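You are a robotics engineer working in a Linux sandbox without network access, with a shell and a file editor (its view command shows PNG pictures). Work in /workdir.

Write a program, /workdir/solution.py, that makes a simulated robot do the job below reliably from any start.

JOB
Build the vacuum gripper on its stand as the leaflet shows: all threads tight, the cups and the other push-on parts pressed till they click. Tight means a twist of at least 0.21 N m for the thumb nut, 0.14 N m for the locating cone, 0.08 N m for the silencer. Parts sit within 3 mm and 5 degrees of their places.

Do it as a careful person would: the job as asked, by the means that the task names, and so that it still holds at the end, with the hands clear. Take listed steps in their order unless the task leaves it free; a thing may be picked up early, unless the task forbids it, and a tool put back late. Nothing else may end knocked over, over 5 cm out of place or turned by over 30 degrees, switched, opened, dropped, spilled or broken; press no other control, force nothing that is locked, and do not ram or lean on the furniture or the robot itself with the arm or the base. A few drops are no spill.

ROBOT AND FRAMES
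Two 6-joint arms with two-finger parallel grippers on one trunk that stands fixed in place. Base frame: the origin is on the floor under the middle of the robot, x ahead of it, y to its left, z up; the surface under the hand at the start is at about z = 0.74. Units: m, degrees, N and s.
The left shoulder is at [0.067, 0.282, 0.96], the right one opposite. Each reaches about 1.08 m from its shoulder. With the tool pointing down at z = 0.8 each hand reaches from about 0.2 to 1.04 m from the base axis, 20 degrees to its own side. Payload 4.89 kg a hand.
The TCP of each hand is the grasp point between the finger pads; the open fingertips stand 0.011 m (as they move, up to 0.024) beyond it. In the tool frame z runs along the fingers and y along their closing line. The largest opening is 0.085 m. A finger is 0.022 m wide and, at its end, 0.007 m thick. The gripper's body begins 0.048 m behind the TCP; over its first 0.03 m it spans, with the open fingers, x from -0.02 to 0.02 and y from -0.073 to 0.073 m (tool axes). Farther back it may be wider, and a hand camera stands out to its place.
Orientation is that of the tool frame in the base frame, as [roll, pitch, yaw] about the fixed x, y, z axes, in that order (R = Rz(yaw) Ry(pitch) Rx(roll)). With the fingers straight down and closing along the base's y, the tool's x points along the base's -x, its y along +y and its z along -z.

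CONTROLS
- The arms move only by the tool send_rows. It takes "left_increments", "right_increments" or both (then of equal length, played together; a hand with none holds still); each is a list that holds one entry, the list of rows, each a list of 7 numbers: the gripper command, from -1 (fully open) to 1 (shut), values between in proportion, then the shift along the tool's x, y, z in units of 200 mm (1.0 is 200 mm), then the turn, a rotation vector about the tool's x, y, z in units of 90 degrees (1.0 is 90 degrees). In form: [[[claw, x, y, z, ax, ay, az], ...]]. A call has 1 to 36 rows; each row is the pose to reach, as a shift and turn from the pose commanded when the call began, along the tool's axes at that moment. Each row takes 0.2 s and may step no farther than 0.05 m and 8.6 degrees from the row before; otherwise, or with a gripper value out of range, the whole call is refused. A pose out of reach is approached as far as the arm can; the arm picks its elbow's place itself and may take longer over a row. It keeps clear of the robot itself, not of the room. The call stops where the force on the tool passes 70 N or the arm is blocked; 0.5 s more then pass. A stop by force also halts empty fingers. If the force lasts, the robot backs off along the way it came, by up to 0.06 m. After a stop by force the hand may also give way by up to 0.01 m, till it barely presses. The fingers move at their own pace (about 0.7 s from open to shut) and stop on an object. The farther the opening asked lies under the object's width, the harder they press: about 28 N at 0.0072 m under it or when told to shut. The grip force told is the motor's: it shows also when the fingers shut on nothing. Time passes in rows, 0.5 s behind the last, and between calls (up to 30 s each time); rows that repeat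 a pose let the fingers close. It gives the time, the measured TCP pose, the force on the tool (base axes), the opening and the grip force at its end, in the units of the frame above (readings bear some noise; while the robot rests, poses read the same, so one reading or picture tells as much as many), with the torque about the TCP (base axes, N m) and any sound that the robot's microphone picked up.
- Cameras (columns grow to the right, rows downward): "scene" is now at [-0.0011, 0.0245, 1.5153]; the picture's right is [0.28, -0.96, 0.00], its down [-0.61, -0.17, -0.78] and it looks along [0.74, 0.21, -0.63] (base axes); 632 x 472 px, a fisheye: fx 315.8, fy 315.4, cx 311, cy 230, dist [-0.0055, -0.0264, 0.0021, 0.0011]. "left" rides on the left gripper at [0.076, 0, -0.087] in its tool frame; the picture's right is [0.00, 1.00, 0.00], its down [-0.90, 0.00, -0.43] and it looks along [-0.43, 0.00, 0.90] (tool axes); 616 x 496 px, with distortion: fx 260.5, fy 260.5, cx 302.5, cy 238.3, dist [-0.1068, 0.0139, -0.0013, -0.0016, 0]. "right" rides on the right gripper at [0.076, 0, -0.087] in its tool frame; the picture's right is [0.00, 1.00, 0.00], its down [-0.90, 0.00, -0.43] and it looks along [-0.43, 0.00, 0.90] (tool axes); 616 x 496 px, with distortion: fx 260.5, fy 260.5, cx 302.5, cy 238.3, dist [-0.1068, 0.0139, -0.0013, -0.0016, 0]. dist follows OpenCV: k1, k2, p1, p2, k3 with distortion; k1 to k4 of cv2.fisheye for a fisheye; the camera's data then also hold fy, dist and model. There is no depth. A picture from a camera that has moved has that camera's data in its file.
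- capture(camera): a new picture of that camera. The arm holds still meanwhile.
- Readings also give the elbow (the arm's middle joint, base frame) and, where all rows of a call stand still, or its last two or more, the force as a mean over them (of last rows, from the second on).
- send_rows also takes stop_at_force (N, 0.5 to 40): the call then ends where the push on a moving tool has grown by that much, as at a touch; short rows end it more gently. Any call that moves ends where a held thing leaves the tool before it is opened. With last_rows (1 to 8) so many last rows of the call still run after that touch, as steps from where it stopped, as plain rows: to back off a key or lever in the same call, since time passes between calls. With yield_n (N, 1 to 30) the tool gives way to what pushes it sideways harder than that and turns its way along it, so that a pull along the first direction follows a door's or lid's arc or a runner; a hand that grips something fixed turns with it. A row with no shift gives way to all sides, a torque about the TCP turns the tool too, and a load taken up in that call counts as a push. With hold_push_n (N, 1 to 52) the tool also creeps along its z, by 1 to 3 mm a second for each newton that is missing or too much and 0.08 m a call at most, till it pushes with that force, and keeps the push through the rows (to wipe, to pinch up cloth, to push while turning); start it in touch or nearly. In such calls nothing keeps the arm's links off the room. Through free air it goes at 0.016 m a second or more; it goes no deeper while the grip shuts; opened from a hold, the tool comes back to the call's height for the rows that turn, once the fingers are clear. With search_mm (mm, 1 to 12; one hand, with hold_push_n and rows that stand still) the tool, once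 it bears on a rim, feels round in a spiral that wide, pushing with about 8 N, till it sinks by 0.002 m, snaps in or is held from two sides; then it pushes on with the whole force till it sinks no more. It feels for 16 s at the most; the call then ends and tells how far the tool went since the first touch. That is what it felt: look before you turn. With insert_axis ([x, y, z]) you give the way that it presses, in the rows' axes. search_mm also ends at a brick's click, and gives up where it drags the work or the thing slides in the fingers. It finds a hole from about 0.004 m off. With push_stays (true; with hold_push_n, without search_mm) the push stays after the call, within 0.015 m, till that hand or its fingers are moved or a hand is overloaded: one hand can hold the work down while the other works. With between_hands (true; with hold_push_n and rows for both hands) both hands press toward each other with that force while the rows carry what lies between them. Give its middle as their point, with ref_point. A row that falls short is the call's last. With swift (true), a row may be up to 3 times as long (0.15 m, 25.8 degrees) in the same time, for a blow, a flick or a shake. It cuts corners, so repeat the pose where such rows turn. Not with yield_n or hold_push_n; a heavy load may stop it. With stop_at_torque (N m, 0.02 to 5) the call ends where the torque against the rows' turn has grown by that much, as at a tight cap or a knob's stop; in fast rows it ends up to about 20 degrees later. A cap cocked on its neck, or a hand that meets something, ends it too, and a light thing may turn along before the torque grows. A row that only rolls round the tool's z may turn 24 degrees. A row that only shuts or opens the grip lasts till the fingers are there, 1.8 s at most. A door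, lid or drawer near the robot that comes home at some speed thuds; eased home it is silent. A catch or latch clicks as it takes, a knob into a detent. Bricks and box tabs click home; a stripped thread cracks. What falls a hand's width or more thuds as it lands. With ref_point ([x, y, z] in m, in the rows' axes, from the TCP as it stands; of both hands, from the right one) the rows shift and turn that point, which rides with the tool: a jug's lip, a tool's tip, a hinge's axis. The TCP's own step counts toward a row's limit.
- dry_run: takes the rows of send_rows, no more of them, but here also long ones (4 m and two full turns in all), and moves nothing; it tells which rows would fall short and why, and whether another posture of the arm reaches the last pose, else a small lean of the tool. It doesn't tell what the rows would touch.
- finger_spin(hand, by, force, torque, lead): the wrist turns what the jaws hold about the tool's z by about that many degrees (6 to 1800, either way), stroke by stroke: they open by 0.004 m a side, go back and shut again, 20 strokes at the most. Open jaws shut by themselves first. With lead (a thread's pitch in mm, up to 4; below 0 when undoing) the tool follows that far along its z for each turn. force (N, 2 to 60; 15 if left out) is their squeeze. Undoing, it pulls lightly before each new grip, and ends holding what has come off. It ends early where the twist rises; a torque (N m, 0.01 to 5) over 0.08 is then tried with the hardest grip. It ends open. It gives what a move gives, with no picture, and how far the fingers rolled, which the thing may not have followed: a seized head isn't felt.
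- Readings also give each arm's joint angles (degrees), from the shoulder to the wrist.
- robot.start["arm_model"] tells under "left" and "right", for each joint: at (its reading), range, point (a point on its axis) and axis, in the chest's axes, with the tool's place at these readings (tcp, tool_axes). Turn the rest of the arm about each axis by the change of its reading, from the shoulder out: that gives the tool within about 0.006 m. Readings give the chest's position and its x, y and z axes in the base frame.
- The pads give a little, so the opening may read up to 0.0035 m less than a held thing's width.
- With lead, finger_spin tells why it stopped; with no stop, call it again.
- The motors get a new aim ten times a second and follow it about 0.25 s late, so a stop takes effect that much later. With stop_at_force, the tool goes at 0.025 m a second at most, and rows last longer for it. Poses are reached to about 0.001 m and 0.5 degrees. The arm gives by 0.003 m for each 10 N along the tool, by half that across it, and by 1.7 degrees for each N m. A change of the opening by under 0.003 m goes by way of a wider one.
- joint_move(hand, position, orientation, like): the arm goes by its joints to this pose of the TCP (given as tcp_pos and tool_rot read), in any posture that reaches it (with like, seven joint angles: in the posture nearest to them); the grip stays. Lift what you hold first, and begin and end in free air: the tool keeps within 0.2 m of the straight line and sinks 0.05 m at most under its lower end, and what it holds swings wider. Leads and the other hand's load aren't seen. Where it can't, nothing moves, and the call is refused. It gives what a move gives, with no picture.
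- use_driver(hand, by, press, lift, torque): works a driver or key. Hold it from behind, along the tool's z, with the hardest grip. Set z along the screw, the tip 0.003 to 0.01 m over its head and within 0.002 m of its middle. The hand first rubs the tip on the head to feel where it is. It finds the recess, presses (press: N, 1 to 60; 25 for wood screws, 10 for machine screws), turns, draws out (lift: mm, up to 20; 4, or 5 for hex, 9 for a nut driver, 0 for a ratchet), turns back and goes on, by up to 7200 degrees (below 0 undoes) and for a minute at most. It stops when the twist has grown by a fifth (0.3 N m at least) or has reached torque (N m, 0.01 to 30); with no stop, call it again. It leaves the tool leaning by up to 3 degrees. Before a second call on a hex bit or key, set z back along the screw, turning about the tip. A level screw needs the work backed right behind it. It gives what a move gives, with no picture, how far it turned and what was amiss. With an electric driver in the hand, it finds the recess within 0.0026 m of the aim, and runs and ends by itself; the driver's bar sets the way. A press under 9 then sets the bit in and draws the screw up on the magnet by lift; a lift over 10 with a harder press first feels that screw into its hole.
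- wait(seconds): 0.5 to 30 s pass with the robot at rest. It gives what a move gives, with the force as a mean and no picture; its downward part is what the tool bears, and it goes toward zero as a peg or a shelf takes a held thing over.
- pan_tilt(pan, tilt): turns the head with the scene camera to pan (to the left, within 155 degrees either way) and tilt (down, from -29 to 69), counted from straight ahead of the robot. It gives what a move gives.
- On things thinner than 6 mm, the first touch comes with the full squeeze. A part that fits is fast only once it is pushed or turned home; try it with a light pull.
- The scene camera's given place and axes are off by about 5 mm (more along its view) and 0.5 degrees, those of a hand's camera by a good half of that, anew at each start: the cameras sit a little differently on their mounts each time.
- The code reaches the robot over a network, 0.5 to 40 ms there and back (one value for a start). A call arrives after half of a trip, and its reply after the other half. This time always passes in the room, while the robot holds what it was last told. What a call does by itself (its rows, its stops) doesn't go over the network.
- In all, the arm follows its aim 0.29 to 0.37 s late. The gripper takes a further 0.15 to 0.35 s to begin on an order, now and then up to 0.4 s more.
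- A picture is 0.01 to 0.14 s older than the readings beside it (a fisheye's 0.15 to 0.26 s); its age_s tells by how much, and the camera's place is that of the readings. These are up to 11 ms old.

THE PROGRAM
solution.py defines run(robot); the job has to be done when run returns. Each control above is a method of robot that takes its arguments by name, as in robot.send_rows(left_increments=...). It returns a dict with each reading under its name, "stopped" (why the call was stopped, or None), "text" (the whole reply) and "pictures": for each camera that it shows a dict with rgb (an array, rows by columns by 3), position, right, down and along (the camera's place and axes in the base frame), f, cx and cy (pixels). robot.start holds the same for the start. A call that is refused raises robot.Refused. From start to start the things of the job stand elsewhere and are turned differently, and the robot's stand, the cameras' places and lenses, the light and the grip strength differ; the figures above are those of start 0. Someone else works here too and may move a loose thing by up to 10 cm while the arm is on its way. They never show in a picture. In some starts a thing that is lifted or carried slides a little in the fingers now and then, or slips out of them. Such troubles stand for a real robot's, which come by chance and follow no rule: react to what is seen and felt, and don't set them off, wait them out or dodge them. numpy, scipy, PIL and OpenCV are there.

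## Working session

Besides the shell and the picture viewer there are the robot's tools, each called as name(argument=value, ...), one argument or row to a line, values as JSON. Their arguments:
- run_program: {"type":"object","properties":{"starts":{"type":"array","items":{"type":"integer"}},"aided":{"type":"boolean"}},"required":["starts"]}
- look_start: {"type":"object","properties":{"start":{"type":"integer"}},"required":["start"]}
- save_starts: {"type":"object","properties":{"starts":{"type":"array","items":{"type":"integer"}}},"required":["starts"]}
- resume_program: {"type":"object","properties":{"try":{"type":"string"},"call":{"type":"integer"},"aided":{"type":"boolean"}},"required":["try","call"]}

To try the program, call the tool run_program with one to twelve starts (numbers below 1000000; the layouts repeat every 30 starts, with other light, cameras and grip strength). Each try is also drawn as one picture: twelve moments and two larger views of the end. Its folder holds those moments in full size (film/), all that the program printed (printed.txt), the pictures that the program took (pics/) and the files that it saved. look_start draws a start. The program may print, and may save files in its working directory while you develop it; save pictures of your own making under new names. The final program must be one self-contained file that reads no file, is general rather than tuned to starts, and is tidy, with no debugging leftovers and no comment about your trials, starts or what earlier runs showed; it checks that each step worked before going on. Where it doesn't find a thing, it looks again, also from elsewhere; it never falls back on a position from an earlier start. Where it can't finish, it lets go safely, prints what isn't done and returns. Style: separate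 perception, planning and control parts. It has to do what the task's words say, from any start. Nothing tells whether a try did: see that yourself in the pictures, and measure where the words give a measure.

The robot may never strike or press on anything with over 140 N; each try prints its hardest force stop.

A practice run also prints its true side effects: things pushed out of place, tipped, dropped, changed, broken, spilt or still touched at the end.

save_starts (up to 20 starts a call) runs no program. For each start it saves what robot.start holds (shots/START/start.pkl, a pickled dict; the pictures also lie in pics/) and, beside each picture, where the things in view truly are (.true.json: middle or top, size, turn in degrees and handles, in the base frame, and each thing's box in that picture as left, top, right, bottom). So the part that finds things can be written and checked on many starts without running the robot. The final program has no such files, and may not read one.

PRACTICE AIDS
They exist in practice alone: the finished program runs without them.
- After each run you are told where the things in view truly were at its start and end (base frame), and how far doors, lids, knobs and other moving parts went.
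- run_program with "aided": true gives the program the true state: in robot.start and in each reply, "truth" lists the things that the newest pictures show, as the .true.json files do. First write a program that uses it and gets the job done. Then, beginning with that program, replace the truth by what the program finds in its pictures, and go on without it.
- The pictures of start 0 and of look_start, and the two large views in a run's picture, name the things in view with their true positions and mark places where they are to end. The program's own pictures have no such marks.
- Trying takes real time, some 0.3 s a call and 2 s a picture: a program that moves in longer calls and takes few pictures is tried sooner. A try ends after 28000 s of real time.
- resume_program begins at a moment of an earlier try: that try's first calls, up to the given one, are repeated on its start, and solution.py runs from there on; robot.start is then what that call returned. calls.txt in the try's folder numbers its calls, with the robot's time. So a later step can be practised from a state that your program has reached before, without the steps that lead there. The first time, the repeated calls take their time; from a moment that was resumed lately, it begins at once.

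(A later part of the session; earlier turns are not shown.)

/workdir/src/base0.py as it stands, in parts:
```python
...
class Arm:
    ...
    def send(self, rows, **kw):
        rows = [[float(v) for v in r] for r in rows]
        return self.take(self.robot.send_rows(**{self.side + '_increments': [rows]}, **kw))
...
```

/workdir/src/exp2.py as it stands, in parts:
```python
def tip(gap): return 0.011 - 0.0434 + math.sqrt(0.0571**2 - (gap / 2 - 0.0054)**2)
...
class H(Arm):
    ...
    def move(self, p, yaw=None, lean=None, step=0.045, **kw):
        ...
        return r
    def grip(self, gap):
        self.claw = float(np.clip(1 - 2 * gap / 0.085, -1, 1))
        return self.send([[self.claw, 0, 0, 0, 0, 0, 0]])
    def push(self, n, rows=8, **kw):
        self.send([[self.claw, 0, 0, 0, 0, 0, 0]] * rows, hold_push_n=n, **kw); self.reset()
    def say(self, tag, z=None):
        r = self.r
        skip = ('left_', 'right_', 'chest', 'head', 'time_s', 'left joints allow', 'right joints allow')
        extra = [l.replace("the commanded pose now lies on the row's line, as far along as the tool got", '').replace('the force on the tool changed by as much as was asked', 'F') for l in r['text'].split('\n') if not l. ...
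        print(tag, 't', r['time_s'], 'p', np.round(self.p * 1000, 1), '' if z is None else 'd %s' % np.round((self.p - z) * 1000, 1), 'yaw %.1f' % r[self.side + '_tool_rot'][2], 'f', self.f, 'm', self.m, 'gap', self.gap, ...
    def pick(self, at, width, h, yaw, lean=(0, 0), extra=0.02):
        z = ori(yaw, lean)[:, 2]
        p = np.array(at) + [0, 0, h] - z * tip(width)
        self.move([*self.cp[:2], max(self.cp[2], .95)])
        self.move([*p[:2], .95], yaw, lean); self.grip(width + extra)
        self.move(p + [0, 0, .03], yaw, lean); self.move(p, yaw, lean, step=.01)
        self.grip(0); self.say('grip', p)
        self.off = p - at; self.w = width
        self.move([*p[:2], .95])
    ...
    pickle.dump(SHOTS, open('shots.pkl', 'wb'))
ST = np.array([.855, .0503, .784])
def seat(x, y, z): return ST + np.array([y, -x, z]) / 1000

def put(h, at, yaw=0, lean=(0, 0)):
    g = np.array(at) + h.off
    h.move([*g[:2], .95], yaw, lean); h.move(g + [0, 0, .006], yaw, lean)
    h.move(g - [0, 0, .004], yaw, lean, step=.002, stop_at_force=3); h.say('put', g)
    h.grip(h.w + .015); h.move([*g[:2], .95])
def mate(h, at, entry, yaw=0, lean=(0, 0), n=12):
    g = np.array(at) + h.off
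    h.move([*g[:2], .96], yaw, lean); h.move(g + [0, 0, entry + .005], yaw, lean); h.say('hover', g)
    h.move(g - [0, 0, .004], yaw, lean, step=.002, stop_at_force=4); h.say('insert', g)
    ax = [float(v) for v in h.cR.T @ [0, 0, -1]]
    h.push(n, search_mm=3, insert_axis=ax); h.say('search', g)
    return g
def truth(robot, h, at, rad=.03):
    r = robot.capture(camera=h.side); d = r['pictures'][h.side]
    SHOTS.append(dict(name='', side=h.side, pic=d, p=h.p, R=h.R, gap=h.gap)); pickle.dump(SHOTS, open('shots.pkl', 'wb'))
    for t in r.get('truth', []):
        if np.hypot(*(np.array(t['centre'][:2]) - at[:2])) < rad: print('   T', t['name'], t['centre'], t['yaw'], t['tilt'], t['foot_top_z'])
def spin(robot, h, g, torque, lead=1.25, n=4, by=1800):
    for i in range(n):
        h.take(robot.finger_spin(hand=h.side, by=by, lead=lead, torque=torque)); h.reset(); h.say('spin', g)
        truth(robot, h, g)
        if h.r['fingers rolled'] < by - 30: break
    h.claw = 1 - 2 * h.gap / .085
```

View /workdir/v/a.png

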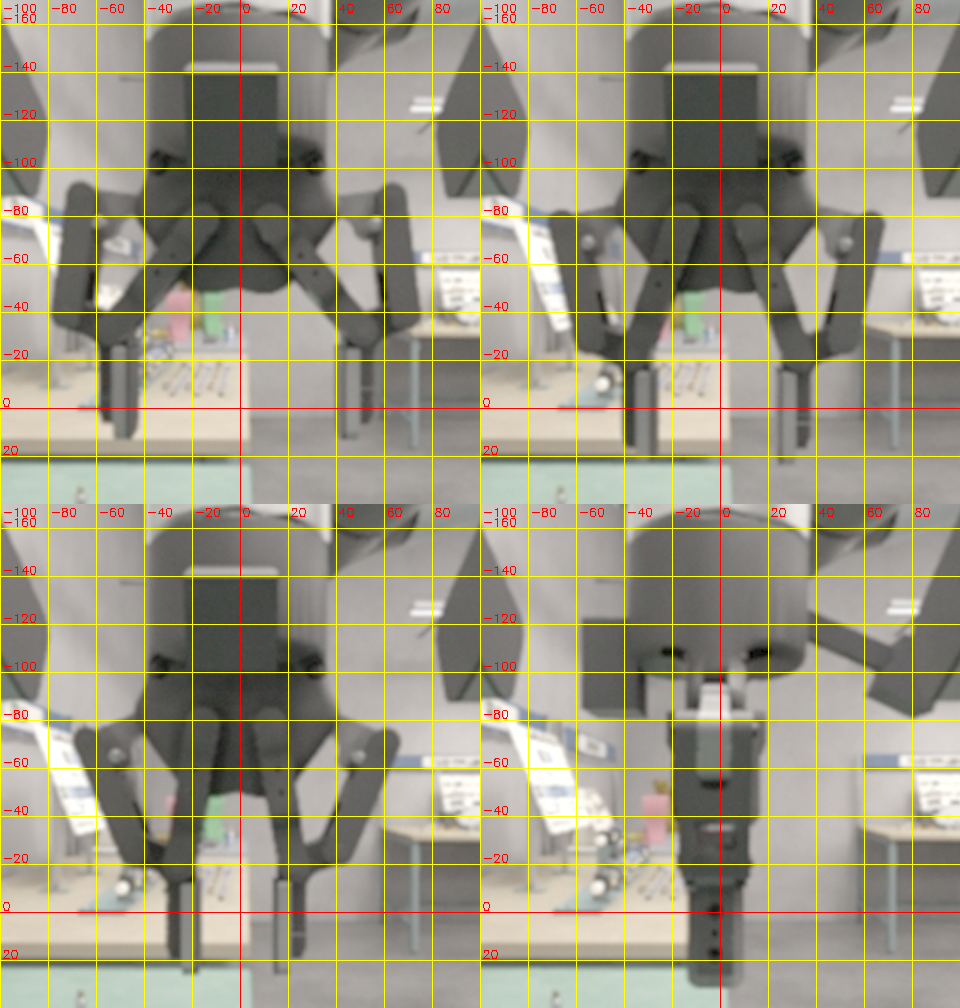

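```bash
cd /workdir
python3 - <<'EOF'
s=open('/workdir/src/exp2.py').read()
s=s.replace("self.move(p + [0, 0, .03], yaw, lean); self.move(p, yaw, lean, step=.01)\n","self.move(p + [0, 0, .06], yaw, lean); self.fine(p + [0, 0, .05], yaw, lean); self.move(p, yaw, lean, step=.005, stop_at_force=4); self.fine(p, yaw, lean)\n")
s=s.replace("extra=0.02)","extra=0.011)").replace("self.off = p - at; self.w","self.off = self.p - at; self.off[:2] -= ((self.off - (p - at)) @ self.R[:, 1]) * self.R[:2, 1]; self.w")
s=s.replace("    def grip(self, gap):\n        self.claw = float(np.clip(1 - 2 * gap / 0.085, -1, 1))\n        return self.send([[self.claw, 0, 0, 0, 0, 0, 0]])\n    def push",
"""    def fine(self, p, yaw, lean=(0, 0), tol=.0005, n=5):
        for i in range(n):
            if i: self.cp = self.cp + .5 * (self.p - self.cp)
            self.move(p, yaw, lean)
            if np.hypot(*(self.p - p)[:2]) < tol: break
    def grip(self, gap):
        self.claw = float(np.clip(1 - 2 * gap / 0.085, -1, 1))
        return self.send([[self.claw, 0, 0, 0, 0, 0, 0]])
    def push""")
i=s.index('def mate'); j=s.index('def truth')
s=s[:i]+'''def mate(h, at, entry, yaw=0, lean=(0, 0), n=10, need=.002):
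    g = np.array(at) + h.off
    h.move([*g[:2], .96], yaw, lean); h.move(g + [0, 0, entry + .012], yaw, lean); h.fine(g + [0, 0, entry + .004], yaw, lean); h.say('hover', g)
    h.move(g - [0, 0, .004], yaw, lean, step=.002, stop_at_force=3); h.say('insert', g)
    h.ax = [float(v) for v in h.cR.T @ [0, 0, -1]]
    if h.p[2] - g[2] > entry - need: h.push(n, search_mm=3, insert_axis=h.ax); h.say('search', g)
    return g
def press(h, g, forces=(5, 10, 15, 20, 25, 30)):
    for n in forces:
        h.push(n, rows=5, insert_axis=h.ax); h.say('push%d' % n, g)
        if 'click' in h.r['text']: print(h.r.keys()); break
def leave(robot, h, g, rad=.03):
    h.grip(h.w + .012); h.move(h.cp + [0, 0, .07]); truth(robot, h, g, rad)
'''+s[j:]
open('/workdir/src/exp2.py','w').write(s)
EOF
cat > src/exp1.py <<'EOF'

def run(robot):
    L, R = H(robot, 'left'), H(robot, 'right')
    T = lambda x, y: np.array([x / 1000, y / 1000, .74])
    R.pick(T(850.1, -92.7), .018, .02, 0); put(R, T(660, -20))
    R.pick(T(809.8, -96), .017, .006, 0); put(R, T(660, -160))
    R.pick(T(768, -416), .021, .012, 90); put(R, T(660, 120))
    R.pick(T(875.7, -198.7), .0204, .010, 0); put(R, T(660, 50))
    R.pick(T(696, -246.9), .030, .008, -62); put(R, T(660, 205), 90)
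    R.move([.5, -.55, 1.05], 0)
    L.pick([.8862, .2223, .74], .036, .010, 28.2)
    g = mate(L, ST, .015, -90); L.push(10); L.say('push', g); leave(robot, L, g)
    for (x, y, w), sx in (((.8188, .3966, .65), 88), ((.8801, .4753, 10.65), -88)):
        L.pick([x, y, .74], .026, .004, w)
        g = mate(L, seat(sx, 0, 26), .026, need=.012)
        leave(robot, L, g, .05)
    L.move([.5, .55, 1.05])
    R.pick([.7637, -.3703, .74], .0277, .004, 0)
    g = mate(R, seat(88, 0, 39.5), .0125, n=8)
    truth(robot, R, g)
    spin(robot, R, g, .27, by=720, n=6)
    leave(robot, R, g)
EOF
cat src/base0.py src/exp2.py src/exp1.py > solution.py
```

```text
(no output)
```

run_program(
  starts=[0],
  aided=true,
)

```text
start 0: the program ran to its end; ended at 438 s after 194 calls; force stops 0; side effects: none; picture: runs/014_start0/film.png
truly, at the start (base frame, m): gripper beam middle [0.886, 0.223, 0.766], turned 28.0 degrees; cross arm middle [0.819, 0.397, 0.766], turned -89.0 degrees; coil spring middle [0.754, -0.093, 0.752], turned -35.0 degrees; coil spring middle [0.746, 0.023, 0.752], turned 106.0 degrees; cross arm middle [0.88, 0.476, 0.766], turned 101.0 degrees; coil spring middle [0.753, -0.054, 0.752], turned -11.0 degrees; coil spring middle [0.809, -0.096, 0.752], turned 6.0 degrees; thumb nut middle [0.764, -0.37, 0.75], turned -78.0 degrees; locating cone middle [0.825, -0.391, 0.775], turned 2.0 degrees; bellows cup middle [1.022, -0.104, 0.755], turned 116.0 degrees; bellows cup middle [1.003, -0.225, 0.755], turned -47.0 degrees; thumb nut middle [0.966, -0.047, 0.75], turned -74.0 degrees; locating cone middle [0.908, -0.133, 0.775], turned 163.0 degrees; bellows cup middle [0.645, -0.359, 0.755], turned -123.0 degrees; bellows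 cup middle [0.704, -0.094, 0.755], turned 91.0 degrees; vacuum ejector middle [0.696, -0.247, 0.759], turned 118.0 degrees
truly, at the end (base frame, m): gripper beam middle [0.855, 0.05, 0.811], turned -91.0 degrees; cross arm middle [0.854, -0.038, 0.837], turned -91.0 degrees; coil spring middle [0.754, -0.093, 0.752], turned -35.0 degrees; coil spring middle [0.746, 0.023, 0.752], turned 106.0 degrees; cross arm middle [0.855, 0.138, 0.837], turned 89.0 degrees; coil spring middle [0.753, -0.054, 0.752], turned -11.0 degrees; coil spring middle [0.658, -0.16, 0.752], turned 6.0 degrees; thumb nut middle [0.854, -0.038, 0.835], turned -96.0 degrees; locating cone middle [0.825, -0.391, 0.775], turned 2.0 degrees; bellows cup middle [1.022, -0.104, 0.755], turned 116.0 degrees; bellows cup middle [1.003, -0.225, 0.755], turned -47.0 degrees; thumb nut middle [0.966, -0.047, 0.75], turned -74.0 degrees; locating cone middle [0.908, -0.133, 0.775], turned 163.0 degrees; bellows cup middle [0.645, -0.359, 0.755], turned -123.0 degrees; bellows cup middle [0.704, -0.094, 0.755], turned 91.0 degrees; vacuum ejector middle [0.659, 0.206, 0.759], turned -90.0 degrees
ver t 224.9 p [853.3 137.8 869. ] d [-0.8 -0.3 30.2] yaw 179.7 f [ 0.4  0.1 -2.3] m [ 0.02 -0.02 -0.02] gap 0.0261 27.7 
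insert t 227.4 p [853.7 138.2 855. ] d [-0.4  0.1 16.2] yaw 179.7 f [-0.1  0.6 -2.7] m [0.01 0.03 0.03] gap 0.0261 27.8 ['stopped in row 10 (left hand): F; ']
search t 231.7 p [854.  138.8 842.6] d [-0.1  0.7  3.8] yaw 179.7 f [ 1.2  0.4 -2. ] m [-0.02 -0.05 -0.01] gap 0.0261 27.5 ['the left tool went since the first touch: [0.0006, 0.0006, -0.0111]', 'stopped in row 8 (left hand): it sank and bears again, or is held from two sides; the commanded pose is now the measured one']
   T cross arm [0.854, 0.139, 0.837] 90.0 0 [0.811, 0.864]
grip t 253.7 p [ 763.4 -369.9  768.7] d [-0.3  0.4  0.6] yaw 180.0 f [-0.2  0.4  0.1] m [ 0.01 -0.01  0.03] gap 0.0274 27.8 
hover t 260.7 p [854.9 -37.5 868.5] d [ 0.2  0.2 16.3] yaw 180.0 f [ 0.4 -0.3 -0.7] m [0.02 0.03 0.01] gap 0.0274 28.2 
insert t 262.2 p [854.8 -37.6 862.6] d [ 0.1  0.1 10.4] yaw 180.0 f [-0.3 -0.9 -0.2] m [-0.05 -0.03 -0.02] gap 0.0274 28.0 ['stopped in row 5 (right hand): F; ']
   T cross arm [0.855, -0.038, 0.837] -90.0 0 [0.811, 0.864]
   T thumb nut [0.855, -0.038, 0.842] -78.0 0 [0.832, 0.852]
spin t 314.9 p [854.7 -37.6 861.4] d [0.  0.1 9.2] yaw -179.5 f [ 0.1 -0.5  0.1] m [-0.02  0.02  0.01] gap 0.0417 0.1 ['fingers rolled: 720.0', 'strokes: 6']
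   T cross arm [0.855, -0.038, 0.837] -90.0 0 [0.811, 0.864]
   T thumb nut [0.855, -0.038, 0.84] -77.0 0 [0.83, 0.85]
spin t 368.7 p [854.6 -38.  860.2] d [-0.1 -0.3  8. ] yaw -179.0 f [ 0.3 -0.7 -0.2] m [-0.01  0.01  0.  ] gap 0.0417 0.0 ['fingers rolled: 720.0', 'strokes: 6']
   T cross arm [0.855, -0.038, 0.837] -90.0 0 [0.811, 0.864]
   T thumb nut [0.854, -0.038, 0.837] -76.0 0 [0.827, 0.847]
spin t 422.6 p [854.1 -38.1 858.4] d [-0.6 -0.4  6.2] yaw -179.0 f [-0.5  0.3  0. ] m [-0.03 -0.01 -0.01] gap 0.0417 0.2 ['fingers rolled: 720.0', 'strokes: 6']
   T cross arm [0.855, -0.038, 0.837] -90.0 0 [0.811, 0.864]
   T thumb nut [0.854, -0.038, 0.835] -76.0 0 [0.825, 0.845]
spin t 435.7 p [853.7 -38.2 858.6] d [-1.  -0.5  6.4] yaw 160.5 f [ 0.4 -0.9  0.8] m [-0.01 -0.02  0.02] gap 0.0417 0.0 ['fingers rolled: 8.0', 'strokes: 2', 'stopped: the twist at the wrist rose to the torque asked for']
   T cross arm [0.854, -0.038, 0.837] -91.0 0 [0.811, 0.864]
   T thumb nut [0.854, -0.038, 0.835] -96.0 0 [0.825, 0.845]
   T cross arm [0.854, -0.038, 0.837] -91.0 0 [0.811, 0.864]
   T thumb nut [0.854, -0.038, 0.835] -96.0 0 [0.825, 0.845]
```

```bash
cd /workdir; cat runs/014_start0/printed.txt; tail -3 runs/014_start0/calls.txt
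```

```text
grip t 16.2 p [850.  -93.1 783.9] d [-0.1 -0.4 -0.7] yaw -180.0 f [-0.6  0.   0.7] m [ 0.01  0.01 -0.02] gap 0.0177 27.8 
put t 22.7 p [659.1 -21.2 784. ] d [-0.8 -1.2  0.1] yaw -180.0 f [-0.8  0.2  0.8] m [-0.01  0.01  0.03] gap 0.0177 27.4 ['stopped in row 6 (right hand): F; ']
grip t 38.4 p [809.8 -95.7 770.2] d [ 0.   0.3 -0.4] yaw 180.0 f [0.2 0.2 0.4] m [ 0.   -0.05 -0.03] gap 0.0172 27.7 
put t 44.7 p [ 659.8 -159.9  770.4] d [-0.2  0.1  0.2] yaw -180.0 f [0.6 0.  1. ] m [ 0.01 -0.03  0.  ] gap 0.0172 27.6 ['stopped in row 6 (right hand): F; ']
grip t 62.1 p [ 767.9 -415.9  776.8] d [-0.1  0.1  0.3] yaw -89.8 f [0.3 1.2 0.2] m [-0.01 -0.02  0.02] gap 0.0207 28.3 
put t 70.5 p [659.7 119.  776.9] d [-0.3 -1.1  0.1] yaw -180.0 f [0.  0.4 0.6] m [-0.03  0.03 -0.02] gap 0.0207 27.8 ['stopped in row 6 (right hand): F; ']
grip t 89.1 p [ 876.  -198.4  774.8] d [0.3 0.3 0.3] yaw -179.8 f [-0.3  0.5  0.6] m [ 0.    0.01 -0.02] gap 0.0207 28.0 
put t 95.9 p [660.2  49.3 775. ] d [-0.1 -0.7  0.2] yaw -179.8 f [-0.2  0.   0.1] m [ 0.05 -0.01 -0.02] gap 0.0207 27.9 ['stopped in row 5 (right hand): F; ']
grip t 116.5 p [ 695.6 -246.6  771. ] d [-0.4  0.3 -0.9] yaw 117.9 f [-0.6 -0.3  0.7] m [-0.06 -0.05 -0.01] gap 0.03 27.7 
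put t 124.8 p [659.3 205.5 916.5] d [-5.000e-01  1.000e-01  1.455e+02] yaw -89.8 f [ 0.  -0.5 -1.5] m [0.01 0.   0.01] gap 0.03 27.7 ['right hand out of reach, approached as far as the arm can: row 2 (row 2: the arm would meet the other arm; short by 0.004 m and 0.0 degrees)']
grip t 147.4 p [885.9 222.5 773.5] d [-0.3  0.2  0.2] yaw -152.2 f [ 1.   1.  -0.4] m [ 0.18  0.17 -0.07] gap 0.0359 27.8 
hover t 158.3 p [854.6  50.6 836.3] d [-0.2  0.4 18.8] yaw 89.8 f [ 0.2 -0.3 -5.8] m [-0.03 -0.01  0.02] gap 0.0359 27.9 
insert t 160.9 p [854.7  50.  821.4] d [-0.1 -0.2  3.9] yaw 89.8 f [ 0.5 -0.5 -5.7] m [0.04 0.01 0.03] gap 0.0359 27.5 ['stopped in row 10 (left hand): F; ']
push t 163.2 p [855.1  49.6 818.4] d [ 0.3 -0.6  0.9] yaw 89.9 f [-0.5  2.5  5. ] m [0.04 0.07 0.06] gap 0.0359 28.0 
   T gripper beam [0.855, 0.05, 0.811] -90.0 0 [0.785, 0.837]
grip t 181.5 p [818.8 396.9 767.9] d [ 0.   0.3 -0.3] yaw -179.3 f [-0.6 -0.9 -0.5] m [-0.01 -0.28 -0.04] gap 0.0262 27.8 
hover t 191.8 p [852.8 -35.6 870. ] d [-2.2  2.1 32.1] yaw 180.0 f [-1.2 -1.2  2.4] m [-0.03  0.02 -0.04] gap 0.0262 28.3 ['left hand out of reach, approached as far as the arm can: row 1 (row 1: joint 3 at its end (1 is at the shoulder); short by 0.004 m and 0.0 degrees)']
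insert t 192.9 p [853.3 -35.3 870. ] d [-1.7  2.4 32.1] yaw 180.0 f [-0.2 -0.1 -0.6] m [-0.02  0.04 -0.01] gap 0.0262 28.2 ['stopped in row 3 (left hand): F; ']
search t 198.3 p [854.4 -40.1 862.9] d [-0.6 -2.4 25. ] yaw 179.9 f [0.  1.3 0.6] m [ 0.02  0.02 -0.04] gap 0.0262 28.2 ['the left tool went since the first touch: [0.001, -0.0034, -0.0063]', 'stopped in row 8 (left hand): it sank and bears again, or is held from two sides; the commanded pose is now the measured one']
   T cross arm [0.855, -0.038, 0.837] -91.0 0 [0.811, 0.864]
grip t 215.4 p [879.1 475.7 768.8] d [-1.   0.4  0.6] yaw -169.4 f [-0.4  0.6  0.7] m [ 0.1  -0.26  0.03] gap 0.0261 27.0 
hover t 224.9 p [853.3 137.8 869. ] d [-0.8 -0.3 30.2] yaw 179.7 f [ 0.4  0.1 -2.3] m [ 0.02 -0.02 -0.02] gap 0.0261 27.7 
insert t 227.4 p [853.7 138.2 855. ] d [-0.4  0.1 16.2] yaw 179.7 f [-0.1  0.6 -2.7] m [0.01 0.03 0.03] gap 0.0261 27.8 ['stopped in row 10 (left hand): F; ']
search t 231.7 p [854.  138.8 842.6] d [-0.1  0.7  3.8] yaw 179.7 f [ 1.2  0.4 -2. ] m [-0.02 -0.05 -0.01] gap 0.0261 27.5 ['the left tool went since the first touch: [0.0006, 0.0006, -0.0111]', 'stopped in row 8 (left hand): it sank and bears again, or is held from two sides; the commanded pose is now the measured one']
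   T cross arm [0.854, 0.139, 0.837] 90.0 0 [0.811, 0.864]
grip t 253.7 p [ 763.4 -369.9  768.7] d [-0.3  0.4  0.6] yaw 180.0 f [-0.2  0.4  0.1] m [ 0.01 -0.01  0.03] gap 0.0274 27.8 
hover t 260.7 p [854.9 -37.5 868.5] d [ 0.2  0.2 16.3] yaw 180.0 f [ 0.4 -0.3 -0.7] m [0.02 0.03 0.01] gap 0.0274 28.2 
insert t 262.2 p [854.8 -37.6 862.6] d [ 0.1  0.1 10.4] yaw 180.0 f [-0.3 -0.9 -0.2] m [-0.05 -0.03 -0.02] gap 0.0274 28.0 ['stopped in row 5 (right hand): F; ']
   T cross arm [0.855, -0.038, 0.837] -90.0 0 [0.811, 0.864]
   T thumb nut [0.855, -0.038, 0.842] -78.0 0 [0.832, 0.852]
spin t 314.9 p [854.7 -37.6 861.4] d [0.  0.1 9.2] yaw -179.5 f [ 0.1 -0.5  0.1] m [-0.02  0.02  0.01] gap 0.0417 0.1 ['fingers rolled: 720.0', 'strokes: 6']
   T cross arm [0.855, -0.038, 0.837] -90.0 0 [0.811, 0.864]
   T thumb nut [0.855, -0.038, 0.84] -77.0 0 [0.83, 0.85]
spin t 368.7 p [854.6 -38.  860.2] d [-0.1 -0.3  8. ] yaw -179.0 f [ 0.3 -0.7 -0.2] m [-0.01  0.01  0.  ] gap 0.0417 0.0 ['fingers rolled: 720.0', 'strokes: 6']
   T cross arm [0.855, -0.038, 0.837] -90.0 0 [0.811, 0.864]
   T thumb nut [0.854, -0.038, 0.837] -76.0 0 [0.827, 0.847]
spin t 422.6 p [854.1 -38.1 858.4] d [-0.6 -0.4  6.2] yaw -179.0 f [-0.5  0.3  0. ] m [-0.03 -0.01 -0.01] gap 0.0417 0.2 ['fingers rolled: 720.0', 'strokes: 6']
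   T cross arm [0.855, -0.038, 0.837] -90.0 0 [0.811, 0.864]
   T thumb nut [0.854, -0.038, 0.835] -76.0 0 [0.825, 0.845]
spin t 435.7 p [853.7 -38.2 858.6] d [-1.  -0.5  6.4] yaw 160.5 f [ 0.4 -0.9  0.8] m [-0.01 -0.02  0.02] gap 0.0417 0.0 ['fingers rolled: 8.0', 'strokes: 2', 'stopped: the twist at the wrist rose to the torque asked for']
   T cross arm [0.854, -0.038, 0.837] -91.0 0 [0.811, 0.864]
   T thumb nut [0.854, -0.038, 0.835] -96.0 0 [0.825, 0.845]
   T cross arm [0.854, -0.038, 0.837] -91.0 0 [0.811, 0.864]
   T thumb nut [0.854, -0.038, 0.835] -96.0 0 [0.825, 0.845]
192 437.3 s send_rows
193 438.4 s send_rows
194 438.4 s capture
```

```bash
cd /workdir
sed -i 's/ST = np.array(\[.855, .0503, .784\])/ST = np.array([.8548, .0502, .785])/; s/^def seat(x, y, z): .*/def seat(x, y, z): return ST + Rz(-90.5) @ np.array([x, y, z]) \/ 1000/' src/exp2.py
cat > src/exp1.py <<'EOF'

def run(robot):
    L, R = H(robot, 'left'), H(robot, 'right')
    T = lambda x, y: np.array([x / 1000, y / 1000, .74])
    R.move([*R.cp[:2], .96]); R.move([.5, -.55, 1.05], 0)
    L.pick(T(659.3, 205.7), .030, .008, -90)
    g = mate(L, seat(0, 0, 26), .010, -90); press(L, g); leave(robot, L, g)
    L.pick(T(659.7, 119.2), .021, .012, 0)
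    g = mate(L, seat(-25, 0, 53), .010, n=8); truth(robot, L, g); spin(robot, L, g, .11, lead=1.0, by=720, n=6); leave(robot, L, g)
    L.pick(T(660, 49.4), .0204, .010, 0)
    g = mate(L, seat(-18, 50, 6), .010); press(L, g); leave(robot, L, g)
    L.move([*L.cp[:2], .96]); L.move([.5, .55, 1.05], 0)
    R.pick(T(659.2, -21), .018, .02, 0)
    g = mate(R, seat(18, -50, 6), .010); press(R, g); leave(robot, R, g)
    R.pick(T(973.2, -397.8), .026, .008, 0, (10, 0))
    g = mate(R, seat(25, 0, 53), .010, 0, (10, 0)); press(R, g); leave(robot, R, g)
    R.pick(T(658.5, -160), .017, .006, 0)
    g = mate(R, seat(88, -92, 45), .03); leave(robot, R, g)
    R.pick(T(645.2, -359.3), .036, .008, 0)
    g = mate(R, seat(88, -92, 69), .010); press(R, g); leave(robot, R, g)
    R.pick(T(1003, -225), .036, .010, 0, (25, 0))
    g = mate(R, seat(88, 92, 69), .010, 0, (25, 0)); press(R, g); leave(robot, R, g)
    R.pick(T(825.2, -390.8), .024, .025, 0)
    g = mate(R, seat(144, 0, 26), .010, n=8); truth(robot, R, g); spin(robot, R, g, .18, lead=1.25, by=720, n=6); leave(robot, R, g)
EOF
cat src/base0.py src/exp2.py src/exp1.py > solution.py
```

```text
(no output)
```

resume_program(
  try="014_start0",
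  call=194,
  aided=true,
)

```text
start 0: the program ran to its end; ended at 925 s after 245 calls; force stops 1, the hardest at 79 N; side effects: none; picture: runs/015_start0/film.png
truly, at the start (base frame, m): gripper beam middle [0.886, 0.223, 0.766], turned 28.0 degrees; cross arm middle [0.819, 0.397, 0.766], turned -89.0 degrees; coil spring middle [0.754, -0.093, 0.752], turned -35.0 degrees; coil spring middle [0.746, 0.023, 0.752], turned 106.0 degrees; cross arm middle [0.88, 0.476, 0.766], turned 101.0 degrees; coil spring middle [0.753, -0.054, 0.752], turned -11.0 degrees; coil spring middle [0.809, -0.096, 0.752], turned 6.0 degrees; thumb nut middle [0.764, -0.37, 0.75], turned -78.0 degrees; locating cone middle [0.825, -0.391, 0.775], turned 2.0 degrees; bellows cup middle [1.022, -0.104, 0.755], turned 116.0 degrees; bellows cup middle [1.003, -0.225, 0.755], turned -47.0 degrees; thumb nut middle [0.966, -0.047, 0.75], turned -74.0 degrees; locating cone middle [0.908, -0.133, 0.775], turned 163.0 degrees; bellows cup middle [0.645, -0.359, 0.755], turned -123.0 degrees; bellows cup middle [0.704, -0.094, 0.755], turned 91.0 degrees; vacuum ejector middle [0.696, -0.247, 0.759], turned 118.0 degrees
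truly, at the end (base frame, m): gripper beam middle [0.855, 0.05, 0.811], turned -90.0 degrees; cross arm middle [0.855, -0.038, 0.837], turned -90.0 degrees; coil spring middle [0.754, -0.093, 0.752], turned -35.0 degrees; coil spring middle [0.746, 0.023, 0.752], turned 106.0 degrees; cross arm middle [0.88, 0.476, 0.766], turned 101.0 degrees; coil spring middle [0.753, -0.054, 0.752], turned -11.0 degrees; coil spring middle [0.764, -0.037, 0.843], turned 10.0 degrees; thumb nut middle [0.856, -0.038, 0.835], turned -95.0 degrees; locating cone middle [0.722, -0.163, 0.752], turned -53.0 degrees; bellows cup middle [1.022, -0.104, 0.755], turned 116.0 degrees; bellows cup middle [0.947, -0.038, 0.87], turned -47.0 degrees; thumb nut middle [0.966, -0.047, 0.75], turned -74.0 degrees; locating cone middle [0.908, -0.133, 0.775], turned 163.0 degrees; bellows cup middle [0.763, -0.038, 0.87], turned -123.0 degrees; bellows cup middle [0.704, -0.094, 0.755], turned 91.0 degrees; vacuum ejector middle [0.996, 0.107, 0.755], turned -101.0 degrees
, -0.036, 0.843] 9.0 0 [0.831, 0.855]
   T bellows cup [0.763, -0.037, 0.87] -124.0 0 [0.855, 0.885]
grip t 855.5 p [ 992.7 -225.1  771.6] d [-0.5 -0.1  0.5] yaw -179.9 f [0.  0.6 0.1] m [-0.02 -0.05 -0.01] gap 0.0362 28.2 ['stops so far: 1, the hardest at 79 N']
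hover t 860.7 p [935.9 -38.4 899.9] d [ 0.2  0.2 14.3] yaw 179.9 f [ 0.   0.6 -0.5] m [ 0.01  0.   -0.01] gap 0.0362 27.9 ['stops so far: 1, the hardest at 79 N']
insert t 863.1 p [936.5 -38.4 887.8] d [0.8 0.2 2.2] yaw -179.9 f [0.4 0.3 1.3] m [ 0.03 -0.02  0.  ] gap 0.0362 27.7 ['stops so far: 1, the hardest at 79 N', 'stopped in row 10 (right hand): F; ']
push5 t 864.8 p [936.4 -38.6 886.8] d [ 0.7 -0.   1.2] yaw -179.9 f [-1.  -2.   3.5] m [-0.09 -0.03  0.01] gap 0.0362 27.6 ['heard: snap', 'stops so far: 1, the hardest at 79 N']
push10 t 866.5 p [936.5 -38.9 886.5] d [ 0.8 -0.3  0.9] yaw -180.0 f [-0.9 -3.2 10.3] m [0.07 0.02 0.04] gap 0.0362 27.7 ['stops so far: 1, the hardest at 79 N']
push15 t 868.2 p [936.8 -38.9 886.1] d [ 1.1 -0.3  0.5] yaw 179.9 f [-1.3 -3.8 14.9] m [0.17 0.   0.01] gap 0.0362 27.5 ['stops so far: 1, the hardest at 79 N']
push20 t 869.9 p [937.1 -39.5 885.4] d [ 1.4 -0.9 -0.2] yaw 179.8 f [-2.8 -6.5 19.2] m [ 0.19 -0.02  0.02] gap 0.0362 28.8 ['stops so far: 1, the hardest at 79 N']
push25 t 871.6 p [937.1 -39.6 885.1] d [ 1.4 -1.  -0.5] yaw 179.8 f [-4.2 -6.8 24.2] m [ 0.11 -0.12 -0.02] gap 0.0362 27.8 ['stops so far: 1, the hardest at 79 N']
push30 t 873.3 p [937.3 -40.5 884.3] d [ 1.6 -1.9 -1.3] yaw 179.7 f [-4.2 -7.9 28.3] m [ 0.11 -0.13 -0.05] gap 0.0366 27.3 ['stops so far: 1, the hardest at 79 N']
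   T bellows cup [0.948, -0.038, 0.87] -47.0 0 [0.855, 0.885]
grip t 891.9 p [ 824.5 -390.5  789.9] d [-0.7  0.3  0.6] yaw 180.0 f [-0.2 -0.2 -0.6] m [-0.03 -0.01  0.02] gap 0.0239 27.5 ['stops so far: 1, the hardest at 79 N']
hover t 898.8 p [852.6 -93.9 874.9] d [-0.2 -0.1 14. ] yaw -180.0 f [-0.4  1.  -0.5] m [0.01 0.03 0.01] gap 0.0239 27.2 ['stops so far: 1, the hardest at 79 N']
insert t 900.8 p [853.1 -93.1 867.4] d [0.3 0.7 6.5] yaw -180.0 f [0.3 0.4 1. ] m [0.01 0.   0.04] gap 0.0239 27.6 ['stops so far: 1, the hardest at 79 N', 'stopped in row 7 (right hand): F; ']
   T locating cone [0.854, -0.093, 0.852] 2.0 0 [0.817, 0.887]
spin t 922.3 p [854.2 -93.4 863.6] d [1.4 0.4 2.7] yaw -139.8 f [ 0.5  0.8 -0.9] m [-0.02  0.01  0.02] gap 0.0003 22.1 ['stops so far: 1, the hardest at 79 N', 'fingers rolled: 140.0', 'strokes: 2', 'stopped: the grip shut on nothing']
```

```bash
cd /workdir; cat runs/015_start0/printed.txt | sed "s/; the commanded pose is now the measured one//; s/it sank and bears again, or is held from two sides/SANK/" ; tail -1 runs/015_start0/calls.txt
```

```text
grip t 486.3 p [659.5 206.  772.6] d [0.2 0.3 0.7] yaw 89.8 f [-1.   0.   0.6] m [-0.07  0.02  0.05] gap 0.0302 27.8 
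hover t 494.7 p [855.2  50.8 857.4] d [ 0.4  0.3 13.8] yaw 89.9 f [ 0.8 -0.3 -2.4] m [ 0.   -0.01  0.  ] gap 0.0302 28.0 
insert t 496.4 p [855.2  50.5 851.9] d [ 0.4 -0.   8.3] yaw 89.9 f [-0.2  0.1 -1.4] m [-0.06 -0.01 -0.01] gap 0.0302 27.7 ['stopped in row 6 (left hand): F; ']
search t 498.6 p [854.7  50.1 843.4] d [-0.1 -0.4 -0.2] yaw 89.8 f [ 1.1 -0.8  0. ] m [-0.01 -0.06  0.04] gap 0.0302 27.4 ['the left tool went since the first touch: [0.0, -0.0001, -0.0008]', 'heard: snap', 'stopped in row 8 (left hand): SANK']
push5 t 500.3 p [854.7  50.1 843.4] d [-0.1 -0.4 -0.2] yaw 89.8 f [-0.2  0.5  4.2] m [-0.04 -0.02 -0.04] gap 0.0302 27.9 
push10 t 502.0 p [854.7  50.1 843.4] d [-0.1 -0.4 -0.2] yaw 89.9 f [-1.6  0.8  7.5] m [-0.02  0.06 -0.02] gap 0.0302 27.8 
push15 t 503.6 p [854.7  50.1 843.4] d [-0.1 -0.4 -0.2] yaw 89.8 f [-2.2  0.1 12.9] m [-0.04  0.1  -0.06] gap 0.0302 27.8 
push20 t 505.4 p [854.7  50.1 843.4] d [-0.1 -0.4 -0.2] yaw 89.9 f [-3.3  1.9 17.5] m [ 0.08  0.14 -0.01] gap 0.0302 27.3 
push25 t 507.0 p [854.7  50.1 843.3] d [-0.1 -0.4 -0.3] yaw 89.9 f [-5.6  2.6 22.5] m [ 0.08  0.12 -0.03] gap 0.0302 27.8 
push30 t 508.7 p [855.3  49.7 838.8] d [ 0.5 -0.8 -4.8] yaw 89.9 f [-5.3  2.2 22.2] m [0.08 0.15 0.03] gap 0.0302 27.6 
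   T gripper beam [0.855, 0.05, 0.811] -90.0 0 [0.785, 0.837]
   T vacuum ejector [0.855, 0.05, 0.83] -90.0 0 [0.811, 0.849]
grip t 526.3 p [660.5 119.5 776.5] d [0.8 0.3 0. ] yaw -179.7 f [ 0.2 -0.8  0.4] m [ 0.01 -0.02 -0.05] gap 0.0209 28.2 
hover t 531.5 p [856.3  75.2 888.3] d [ 0.5 -0.  13.8] yaw 179.9 f [ 0.2 -0.7  0.3] m [-0.01  0.    0.05] gap 0.0204 27.6 
insert t 532.7 p [856.3  75.6 886.1] d [ 0.5  0.4 11.6] yaw 179.9 f [-1.4 -0.1  0.8] m [-0.02  0.04 -0.02] gap 0.0204 27.5 ['stopped in row 3 (left hand): F; ']
search t 541.6 p [853.   74.4 882. ] d [-2.8 -0.8  7.5] yaw 179.5 f [1.5 0.6 1. ] m [-0.01 -0.04 -0.05] gap 0.0204 27.6 ['the left tool went since the first touch: [-0.0032, -0.001, -0.0037]', 'heard: pop', 'stopped in row 8 (left hand): SANK']
   T gripper beam [0.855, 0.05, 0.811] -90.0 0 [0.785, 0.837]
   T vacuum ejector [0.854, 0.049, 0.83] -90.0 1 [0.811, 0.85]
spin t 593.7 p [854.6  74.3 881.3] d [-1.2 -0.9  6.8] yaw 179.9 f [ 0.  -0.1  1. ] m [ 0.03  0.01 -0.01] gap 0.0316 0.2 ['fingers rolled: 720.0', 'strokes: 6']
   T gripper beam [0.855, 0.05, 0.811] -90.0 0 [0.785, 0.837]
   T vacuum ejector [0.854, 0.049, 0.831] -90.0 0 [0.812, 0.85]
spin t 630.6 p [853.   74.8 881.2] d [-2.8 -0.4  6.7] yaw -178.9 f [ 0.1 -0.5 -1.1] m [0.   0.   0.01] gap 0.0316 0.1 ['fingers rolled: 351.0', 'strokes: 5', 'stopped: the twist at the wrist rose to the torque asked for']
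   T gripper beam [0.855, 0.05, 0.811] -91.0 0 [0.785, 0.837]
   T vacuum ejector [0.855, 0.05, 0.831] -90.0 0 [0.812, 0.85]
   T gripper beam [0.855, 0.05, 0.811] -91.0 0 [0.785, 0.837]
   T vacuum ejector [0.855, 0.05, 0.831] -90.0 0 [0.812, 0.85]
grip t 647.5 p [659.9  49.1 774.4] d [-0.1 -0.3 -0.1] yaw -179.8 f [-0.1 -0.1 -0.2] m [-0.04  0.03  0.  ] gap 0.0207 28.1 
hover t 653.6 p [905.   68.1 858.1] d [ 0.1  0.3 32.7] yaw 179.7 f [-2.2 -0.7  7.8] m [-0.04  0.04 -0.02] gap 0.0 18.2 ['stops so far: 1, the hardest at 79 N', 'stopped in row 1 (left hand): the force on the tool passed its limit at 79 N (the readings are from after the stop)']
insert t 654.7 p [906.1  68.7 858.2] d [ 1.2  0.9 32.8] yaw 179.7 f [-0.3 -0.4  2.5] m [-0.01 -0.01 -0.02] gap 0.0 22.5 ['stops so far: 1, the hardest at 79 N', 'stopped in row 3 (left hand): F; ']
search t 672.0 p [902.7  67.4 856.9] d [-2.2 -0.4 31.5] yaw 179.7 f [-0.9  1.5  7.3] m [ 0.02  0.08 -0.03] gap 0.0 22.7 ['the left tool went since the first touch: [-0.003, -0.0005, -0.0011]', 'stops so far: 1, the hardest at 79 N']
push5 t 673.6 p [903.1  66.9 857.2] d [-1.8 -0.9 31.8] yaw 179.7 f [-0.1  0.9  4.2] m [0.03 0.01 0.  ] gap 0.0 22.3 ['stops so far: 1, the hardest at 79 N']
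push10 t 675.3 p [902.8  67.2 856.9] d [-2.1 -0.6 31.5] yaw 179.7 f [-2.2  2.5 10.8] m [0.1  0.05 0.01] gap 0.0 18.1 ['stops so far: 1, the hardest at 79 N']
push15 t 677.0 p [902.7  67.4 856.8] d [-2.2 -0.4 31.4] yaw 179.7 f [-2.9  0.4 14.5] m [ 0.02  0.14 -0.04] gap 0.0 18.4 ['stops so far: 1, the hardest at 79 N']
push20 t 678.7 p [902.5  67.3 856.8] d [-2.4 -0.5 31.4] yaw 179.7 f [-3.2  0.4 20.8] m [0.02 0.16 0.  ] gap 0.0 18.4 ['stops so far: 1, the hardest at 79 N']
push25 t 680.4 p [902.7  67.3 856.7] d [-2.2 -0.5 31.3] yaw 179.7 f [-3.2  1.2 24.5] m [0.03 0.14 0.04] gap 0.0 17.7 ['stops so far: 1, the hardest at 79 N']
push30 t 682.1 p [902.7  67.  856.7] d [-2.2 -0.8 31.3] yaw 179.7 f [-3.2  0.9 29.7] m [ 0.03  0.14 -0.02] gap 0.0 18.0 ['stops so far: 1, the hardest at 79 N']
grip t 707.1 p [659.5 -21.  785.2] d [0.3 0.  0.6] yaw 179.9 f [-0.2 -0.3  0.1] m [0.   0.02 0.03] gap 0.0177 27.6 ['stops so far: 1, the hardest at 79 N']
hover t 712.3 p [804.9  32.7 850.1] d [-0.   0.1 13.9] yaw -179.6 f [-0.9  1.1 -0.3] m [-0.01  0.01  0.03] gap 0.0177 27.1 ['stops so far: 1, the hardest at 79 N']
insert t 714.7 p [805.7  32.5 836.2] d [ 0.8 -0.1  0. ] yaw -179.6 f [ 0.2 -1.8 -2.2] m [-0.05 -0.03 -0.03] gap 0.0177 27.4 ['heard: snap', 'stops so far: 1, the hardest at 79 N', 'stopped in row 9 (right hand): F; ']
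push5 t 716.4 p [805.6  32.5 836.2] d [ 0.7 -0.1  0. ] yaw -179.6 f [-0.3 -4.8  4.8] m [-0.1   0.03 -0.04] gap 0.0177 27.8 ['stops so far: 1, the hardest at 79 N']
push10 t 718.1 p [805.6  32.5 836.2] d [ 0.7 -0.1  0. ] yaw -179.6 f [-1.5 -3.7  9.4] m [-0.09  0.09 -0.03] gap 0.0177 27.7 ['stops so far: 1, the hardest at 79 N']
push15 t 719.8 p [805.6  32.5 836.2] d [ 0.7 -0.1  0. ] yaw -179.6 f [-3.1 -6.3 13.6] m [-0.14  0.08 -0.01] gap 0.0177 28.1 ['stops so far: 1, the hardest at 79 N']
push20 t 721.5 p [805.6  32.5 836.1] d [ 0.7 -0.1 -0.1] yaw -179.6 f [-4.9 -5.6 19.1] m [-0.12  0.16  0.  ] gap 0.0177 27.9 ['stops so far: 1, the hardest at 79 N']
push25 t 723.1 p [805.6  32.5 836.1] d [ 0.7 -0.1 -0.1] yaw -179.6 f [-5.4 -7.1 24.9] m [-0.17  0.16  0.04] gap 0.0177 27.7 ['stops so far: 1, the hardest at 79 N']
push30 t 724.8 p [805.6  32.5 836.1] d [ 0.7 -0.1 -0.1] yaw -179.6 f [-7.4 -7.8 29.4] m [-0.16  0.18  0.03] gap 0.0177 27.9 ['stops so far: 1, the hardest at 79 N']
grip t 744.3 p [ 969.4 -398.   771.8] d [ 0.4 -0.2 -0. ] yaw 179.9 f [0.1 0.2 0.9] m [ 0.02  0.01 -0.01] gap 0.026 27.7 ['stops so far: 1, the hardest at 79 N']
hover t 751.4 p [850.8  25.5 883.2] d [ 0.   0.3 13.4] yaw 179.9 f [ 0.4 -0.3 -0.2] m [ 0.02 -0.01 -0.01] gap 0.026 27.6 ['stops so far: 1, the hardest at 79 N']
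insert t 753.9 p [850.1  25.4 864.9] d [-0.7  0.2 -4.9] yaw 179.9 f [ 0.   0.4 -1.2] m [-0.04 -0.01  0.01] gap 0.026 27.8 ['stops so far: 1, the hardest at 79 N']
push5 t 755.6 p [849.7  24.7 854.4] d [ -1.1  -0.5 -15.4] yaw 179.9 f [-0.5 -0.6 -0.9] m [ 0.01 -0.01 -0.04] gap 0.026 27.8 ['stops so far: 1, the hardest at 79 N']
push10 t 757.3 p [849.6  24.9 852.5] d [ -1.2  -0.3 -17.3] yaw 179.9 f [-2.7 -1.1  8.7] m [-0.02 -0.04  0.02] gap 0.026 27.7 ['stops so far: 1, the hardest at 79 N']
push15 t 759.0 p [850.7  25.1 842.7] d [ -0.1  -0.1 -27.1] yaw 179.9 f [ 1.   0.6 13.8] m [-0.1   0.02  0.01] gap 0.026 27.8 ['stops so far: 1, the hardest at 79 N']
push20 t 760.6 p [850.7  25.1 842.6] d [ -0.1  -0.1 -27.2] yaw 179.9 f [-1.8 -1.  19.5] m [-0.14  0.    0.03] gap 0.026 28.1 ['stops so far: 1, the hardest at 79 N']
push25 t 762.3 p [850.7  25.1 842.5] d [ -0.1  -0.1 -27.3] yaw 179.9 f [-2.6 -1.2 24.2] m [-0.06  0.01  0.03] gap 0.026 27.0 ['stops so far: 1, the hardest at 79 N']
push30 t 764.0 p [850.7  25.2 842.3] d [ -0.1  -0.  -27.5] yaw 179.8 f [-3.3 -2.9 29.3] m [-0.12 -0.02  0.01] gap 0.026 27.7 ['stops so far: 1, the hardest at 79 N']
   T gripper beam [0.855, 0.05, 0.811] -90.0 0 [0.785, 0.837]
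grip t 783.3 p [ 657.8 -160.5  770.5] d [-0.7 -0.5 -0.1] yaw -179.9 f [ 0.1  0.2 -0.2] m [0. 0. 0.] gap 0.0173 27.8 ['stops so far: 1, the hardest at 79 N']
hover t 791.8 p [762.1 -37.1 894.9] d [ 0.8 -0.1 34.4] yaw -179.7 f [ 0.4 -0.1  0. ] m [-0.01 -0.01  0.  ] gap 0.0168 27.9 ['stops so far: 1, the hardest at 79 N']
insert t 796.5 p [762.6 -37.3 861.2] d [ 1.3 -0.3  0.7] yaw -179.7 f [ 0.5 -0.1  0.1] m [0.02 0.   0.01] gap 0.0168 27.5 ['stops so far: 1, the hardest at 79 N', 'stopped in row 20 (right hand): F; ']
   T coil spring [0.753, -0.054, 0.752] -11.0 0 [0.74, 0.764]
   T coil spring [0.763, -0.037, 0.843] 9.0 0 [0.831, 0.855]
grip t 815.2 p [ 645.3 -359.6  770.5] d [ 0.1 -0.3 -0.8] yaw -179.8 f [ 0.2 -1.1  0. ] m [-0.01  0.01  0.  ] gap 0.0351 28.2 ['stops so far: 1, the hardest at 79 N']
hover t 824.6 p [762.7 -37.2 898.5] d [ 0.6 -0.2 14. ] yaw -179.9 f [-0.1  0.1 -0.2] m [-0.01 -0.02  0.01] gap 0.0351 27.6 ['stops so far: 1, the hardest at 79 N']
insert t 826.9 p [762.3 -37.4 887.4] d [ 0.2 -0.4  2.9] yaw -179.9 f [-0.1  0.7 -1.3] m [ 0.02  0.04 -0.03] gap 0.0351 27.8 ['heard: snap', 'stops so far: 1, the hardest at 79 N', 'stopped in row 9 (right hand): F; ']
push5 t 828.6 p [762.2 -37.3 887.4] d [ 0.1 -0.3  2.9] yaw -179.9 f [-2.7 -0.1  5.6] m [0.2  0.09 0.02] gap 0.0351 28.2 ['stops so far: 1, the hardest at 79 N']
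push10 t 830.3 p [762.2 -37.4 887.3] d [ 0.1 -0.4  2.8] yaw -179.9 f [-1.2 -1.5  9.1] m [0.22 0.14 0.01] gap 0.0351 27.6 ['stops so far: 1, the hardest at 79 N']
push15 t 832.0 p [762.3 -37.7 887.1] d [ 0.2 -0.7  2.6] yaw -179.9 f [-2.9 -3.3 14.6] m [0.24 0.16 0.02] gap 0.0351 27.7 ['stops so far: 1, the hardest at 79 N']
push20 t 833.7 p [762.3 -38.  886.7] d [ 0.2 -1.   2.2] yaw -180.0 f [-3.4 -5.  18.4] m [ 0.22  0.2  -0.04] gap 0.0351 28.0 ['stops so far: 1, the hardest at 79 N']
push25 t 835.4 p [762.4 -38.7 886.1] d [ 0.3 -1.7  1.6] yaw -180.0 f [-4.4 -8.6 23.8] m [ 0.23  0.19 -0.07] gap 0.0351 27.8 ['stops so far: 1, the hardest at 79 N']
push30 t 837.1 p [762.6 -39.7 885.1] d [ 0.5 -2.7  0.6] yaw -180.0 f [-6.5 -8.9 30.2] m [ 0.19  0.11 -0.05] gap 0.0354 28.1 ['stops so far: 1, the hardest at 79 N']
   T coil spring [0.753, -0.054, 0.752] -11.0 0 [0.74, 0.764]
   T coil spring [0.763, -0.036, 0.843] 9.0 0 [0.831, 0.855]
   T bellows cup [0.763, -0.037, 0.87] -124.0 0 [0.855, 0.885]
grip t 855.5 p [ 992.7 -225.1  771.6] d [-0.5 -0.1  0.5] yaw -179.9 f [0.  0.6 0.1] m [-0.02 -0.05 -0.01] gap 0.0362 28.2 ['stops so far: 1, the hardest at 79 N']
hover t 860.7 p [935.9 -38.4 899.9] d [ 0.2  0.2 14.3] yaw 179.9 f [ 0.   0.6 -0.5] m [ 0.01  0.   -0.01] gap 0.0362 27.9 ['stops so far: 1, the hardest at 79 N']
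insert t 863.1 p [936.5 -38.4 887.8] d [0.8 0.2 2.2] yaw -179.9 f [0.4 0.3 1.3] m [ 0.03 -0.02  0.  ] gap 0.0362 27.7 ['stops so far: 1, the hardest at 79 N', 'stopped in row 10 (right hand): F; ']
push5 t 864.8 p [936.4 -38.6 886.8] d [ 0.7 -0.   1.2] yaw -179.9 f [-1.  -2.   3.5] m [-0.09 -0.03  0.01] gap 0.0362 27.6 ['heard: snap', 'stops so far: 1, the hardest at 79 N']
push10 t 866.5 p [936.5 -38.9 886.5] d [ 0.8 -0.3  0.9] yaw -180.0 f [-0.9 -3.2 10.3] m [0.07 0.02 0.04] gap 0.0362 27.7 ['stops so far: 1, the hardest at 79 N']
push15 t 868.2 p [936.8 -38.9 886.1] d [ 1.1 -0.3  0.5] yaw 179.9 f [-1.3 -3.8 14.9] m [0.17 0.   0.01] gap 0.0362 27.5 ['stops so far: 1, the hardest at 79 N']
push20 t 869.9 p [937.1 -39.5 885.4] d [ 1.4 -0.9 -0.2] yaw 179.8 f [-2.8 -6.5 19.2] m [ 0.19 -0.02  0.02] gap 0.0362 28.8 ['stops so far: 1, the hardest at 79 N']
push25 t 871.6 p [937.1 -39.6 885.1] d [ 1.4 -1.  -0.5] yaw 179.8 f [-4.2 -6.8 24.2] m [ 0.11 -0.12 -0.02] gap 0.0362 27.8 ['stops so far: 1, the hardest at 79 N']
push30 t 873.3 p [937.3 -40.5 884.3] d [ 1.6 -1.9 -1.3] yaw 179.7 f [-4.2 -7.9 28.3] m [ 0.11 -0.13 -0.05] gap 0.0366 27.3 ['stops so far: 1, the hardest at 79 N']
   T bellows cup [0.948, -0.038, 0.87] -47.0 0 [0.855, 0.885]
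grip t 891.9 p [ 824.5 -390.5  789.9] d [-0.7  0.3  0.6] yaw 180.0 f [-0.2 -0.2 -0.6] m [-0.03 -0.01  0.02] gap 0.0239 27.5 ['stops so far: 1, the hardest at 79 N']
hover t 898.8 p [852.6 -93.9 874.9] d [-0.2 -0.1 14. ] yaw -180.0 f [-0.4  1.  -0.5] m [0.01 0.03 0.01] gap 0.0239 27.2 ['stops so far: 1, the hardest at 79 N']
insert t 900.8 p [853.1 -93.1 867.4] d [0.3 0.7 6.5] yaw -180.0 f [0.3 0.4 1. ] m [0.01 0.   0.04] gap 0.0239 27.6 ['stops so far: 1, the hardest at 79 N', 'stopped in row 7 (right hand): F; ']
   T locating cone [0.854, -0.093, 0.852] 2.0 0 [0.817, 0.887]
spin t 922.3 p [854.2 -93.4 863.6] d [1.4 0.4 2.7] yaw -139.8 f [ 0.5  0.8 -0.9] m [-0.02  0.01  0.02] gap 0.0003 22.1 ['stops so far: 1, the hardest at 79 N', 'fingers rolled: 140.0', 'strokes: 2', 'stopped: the grip shut on nothing']
439 924.9 s capture
```

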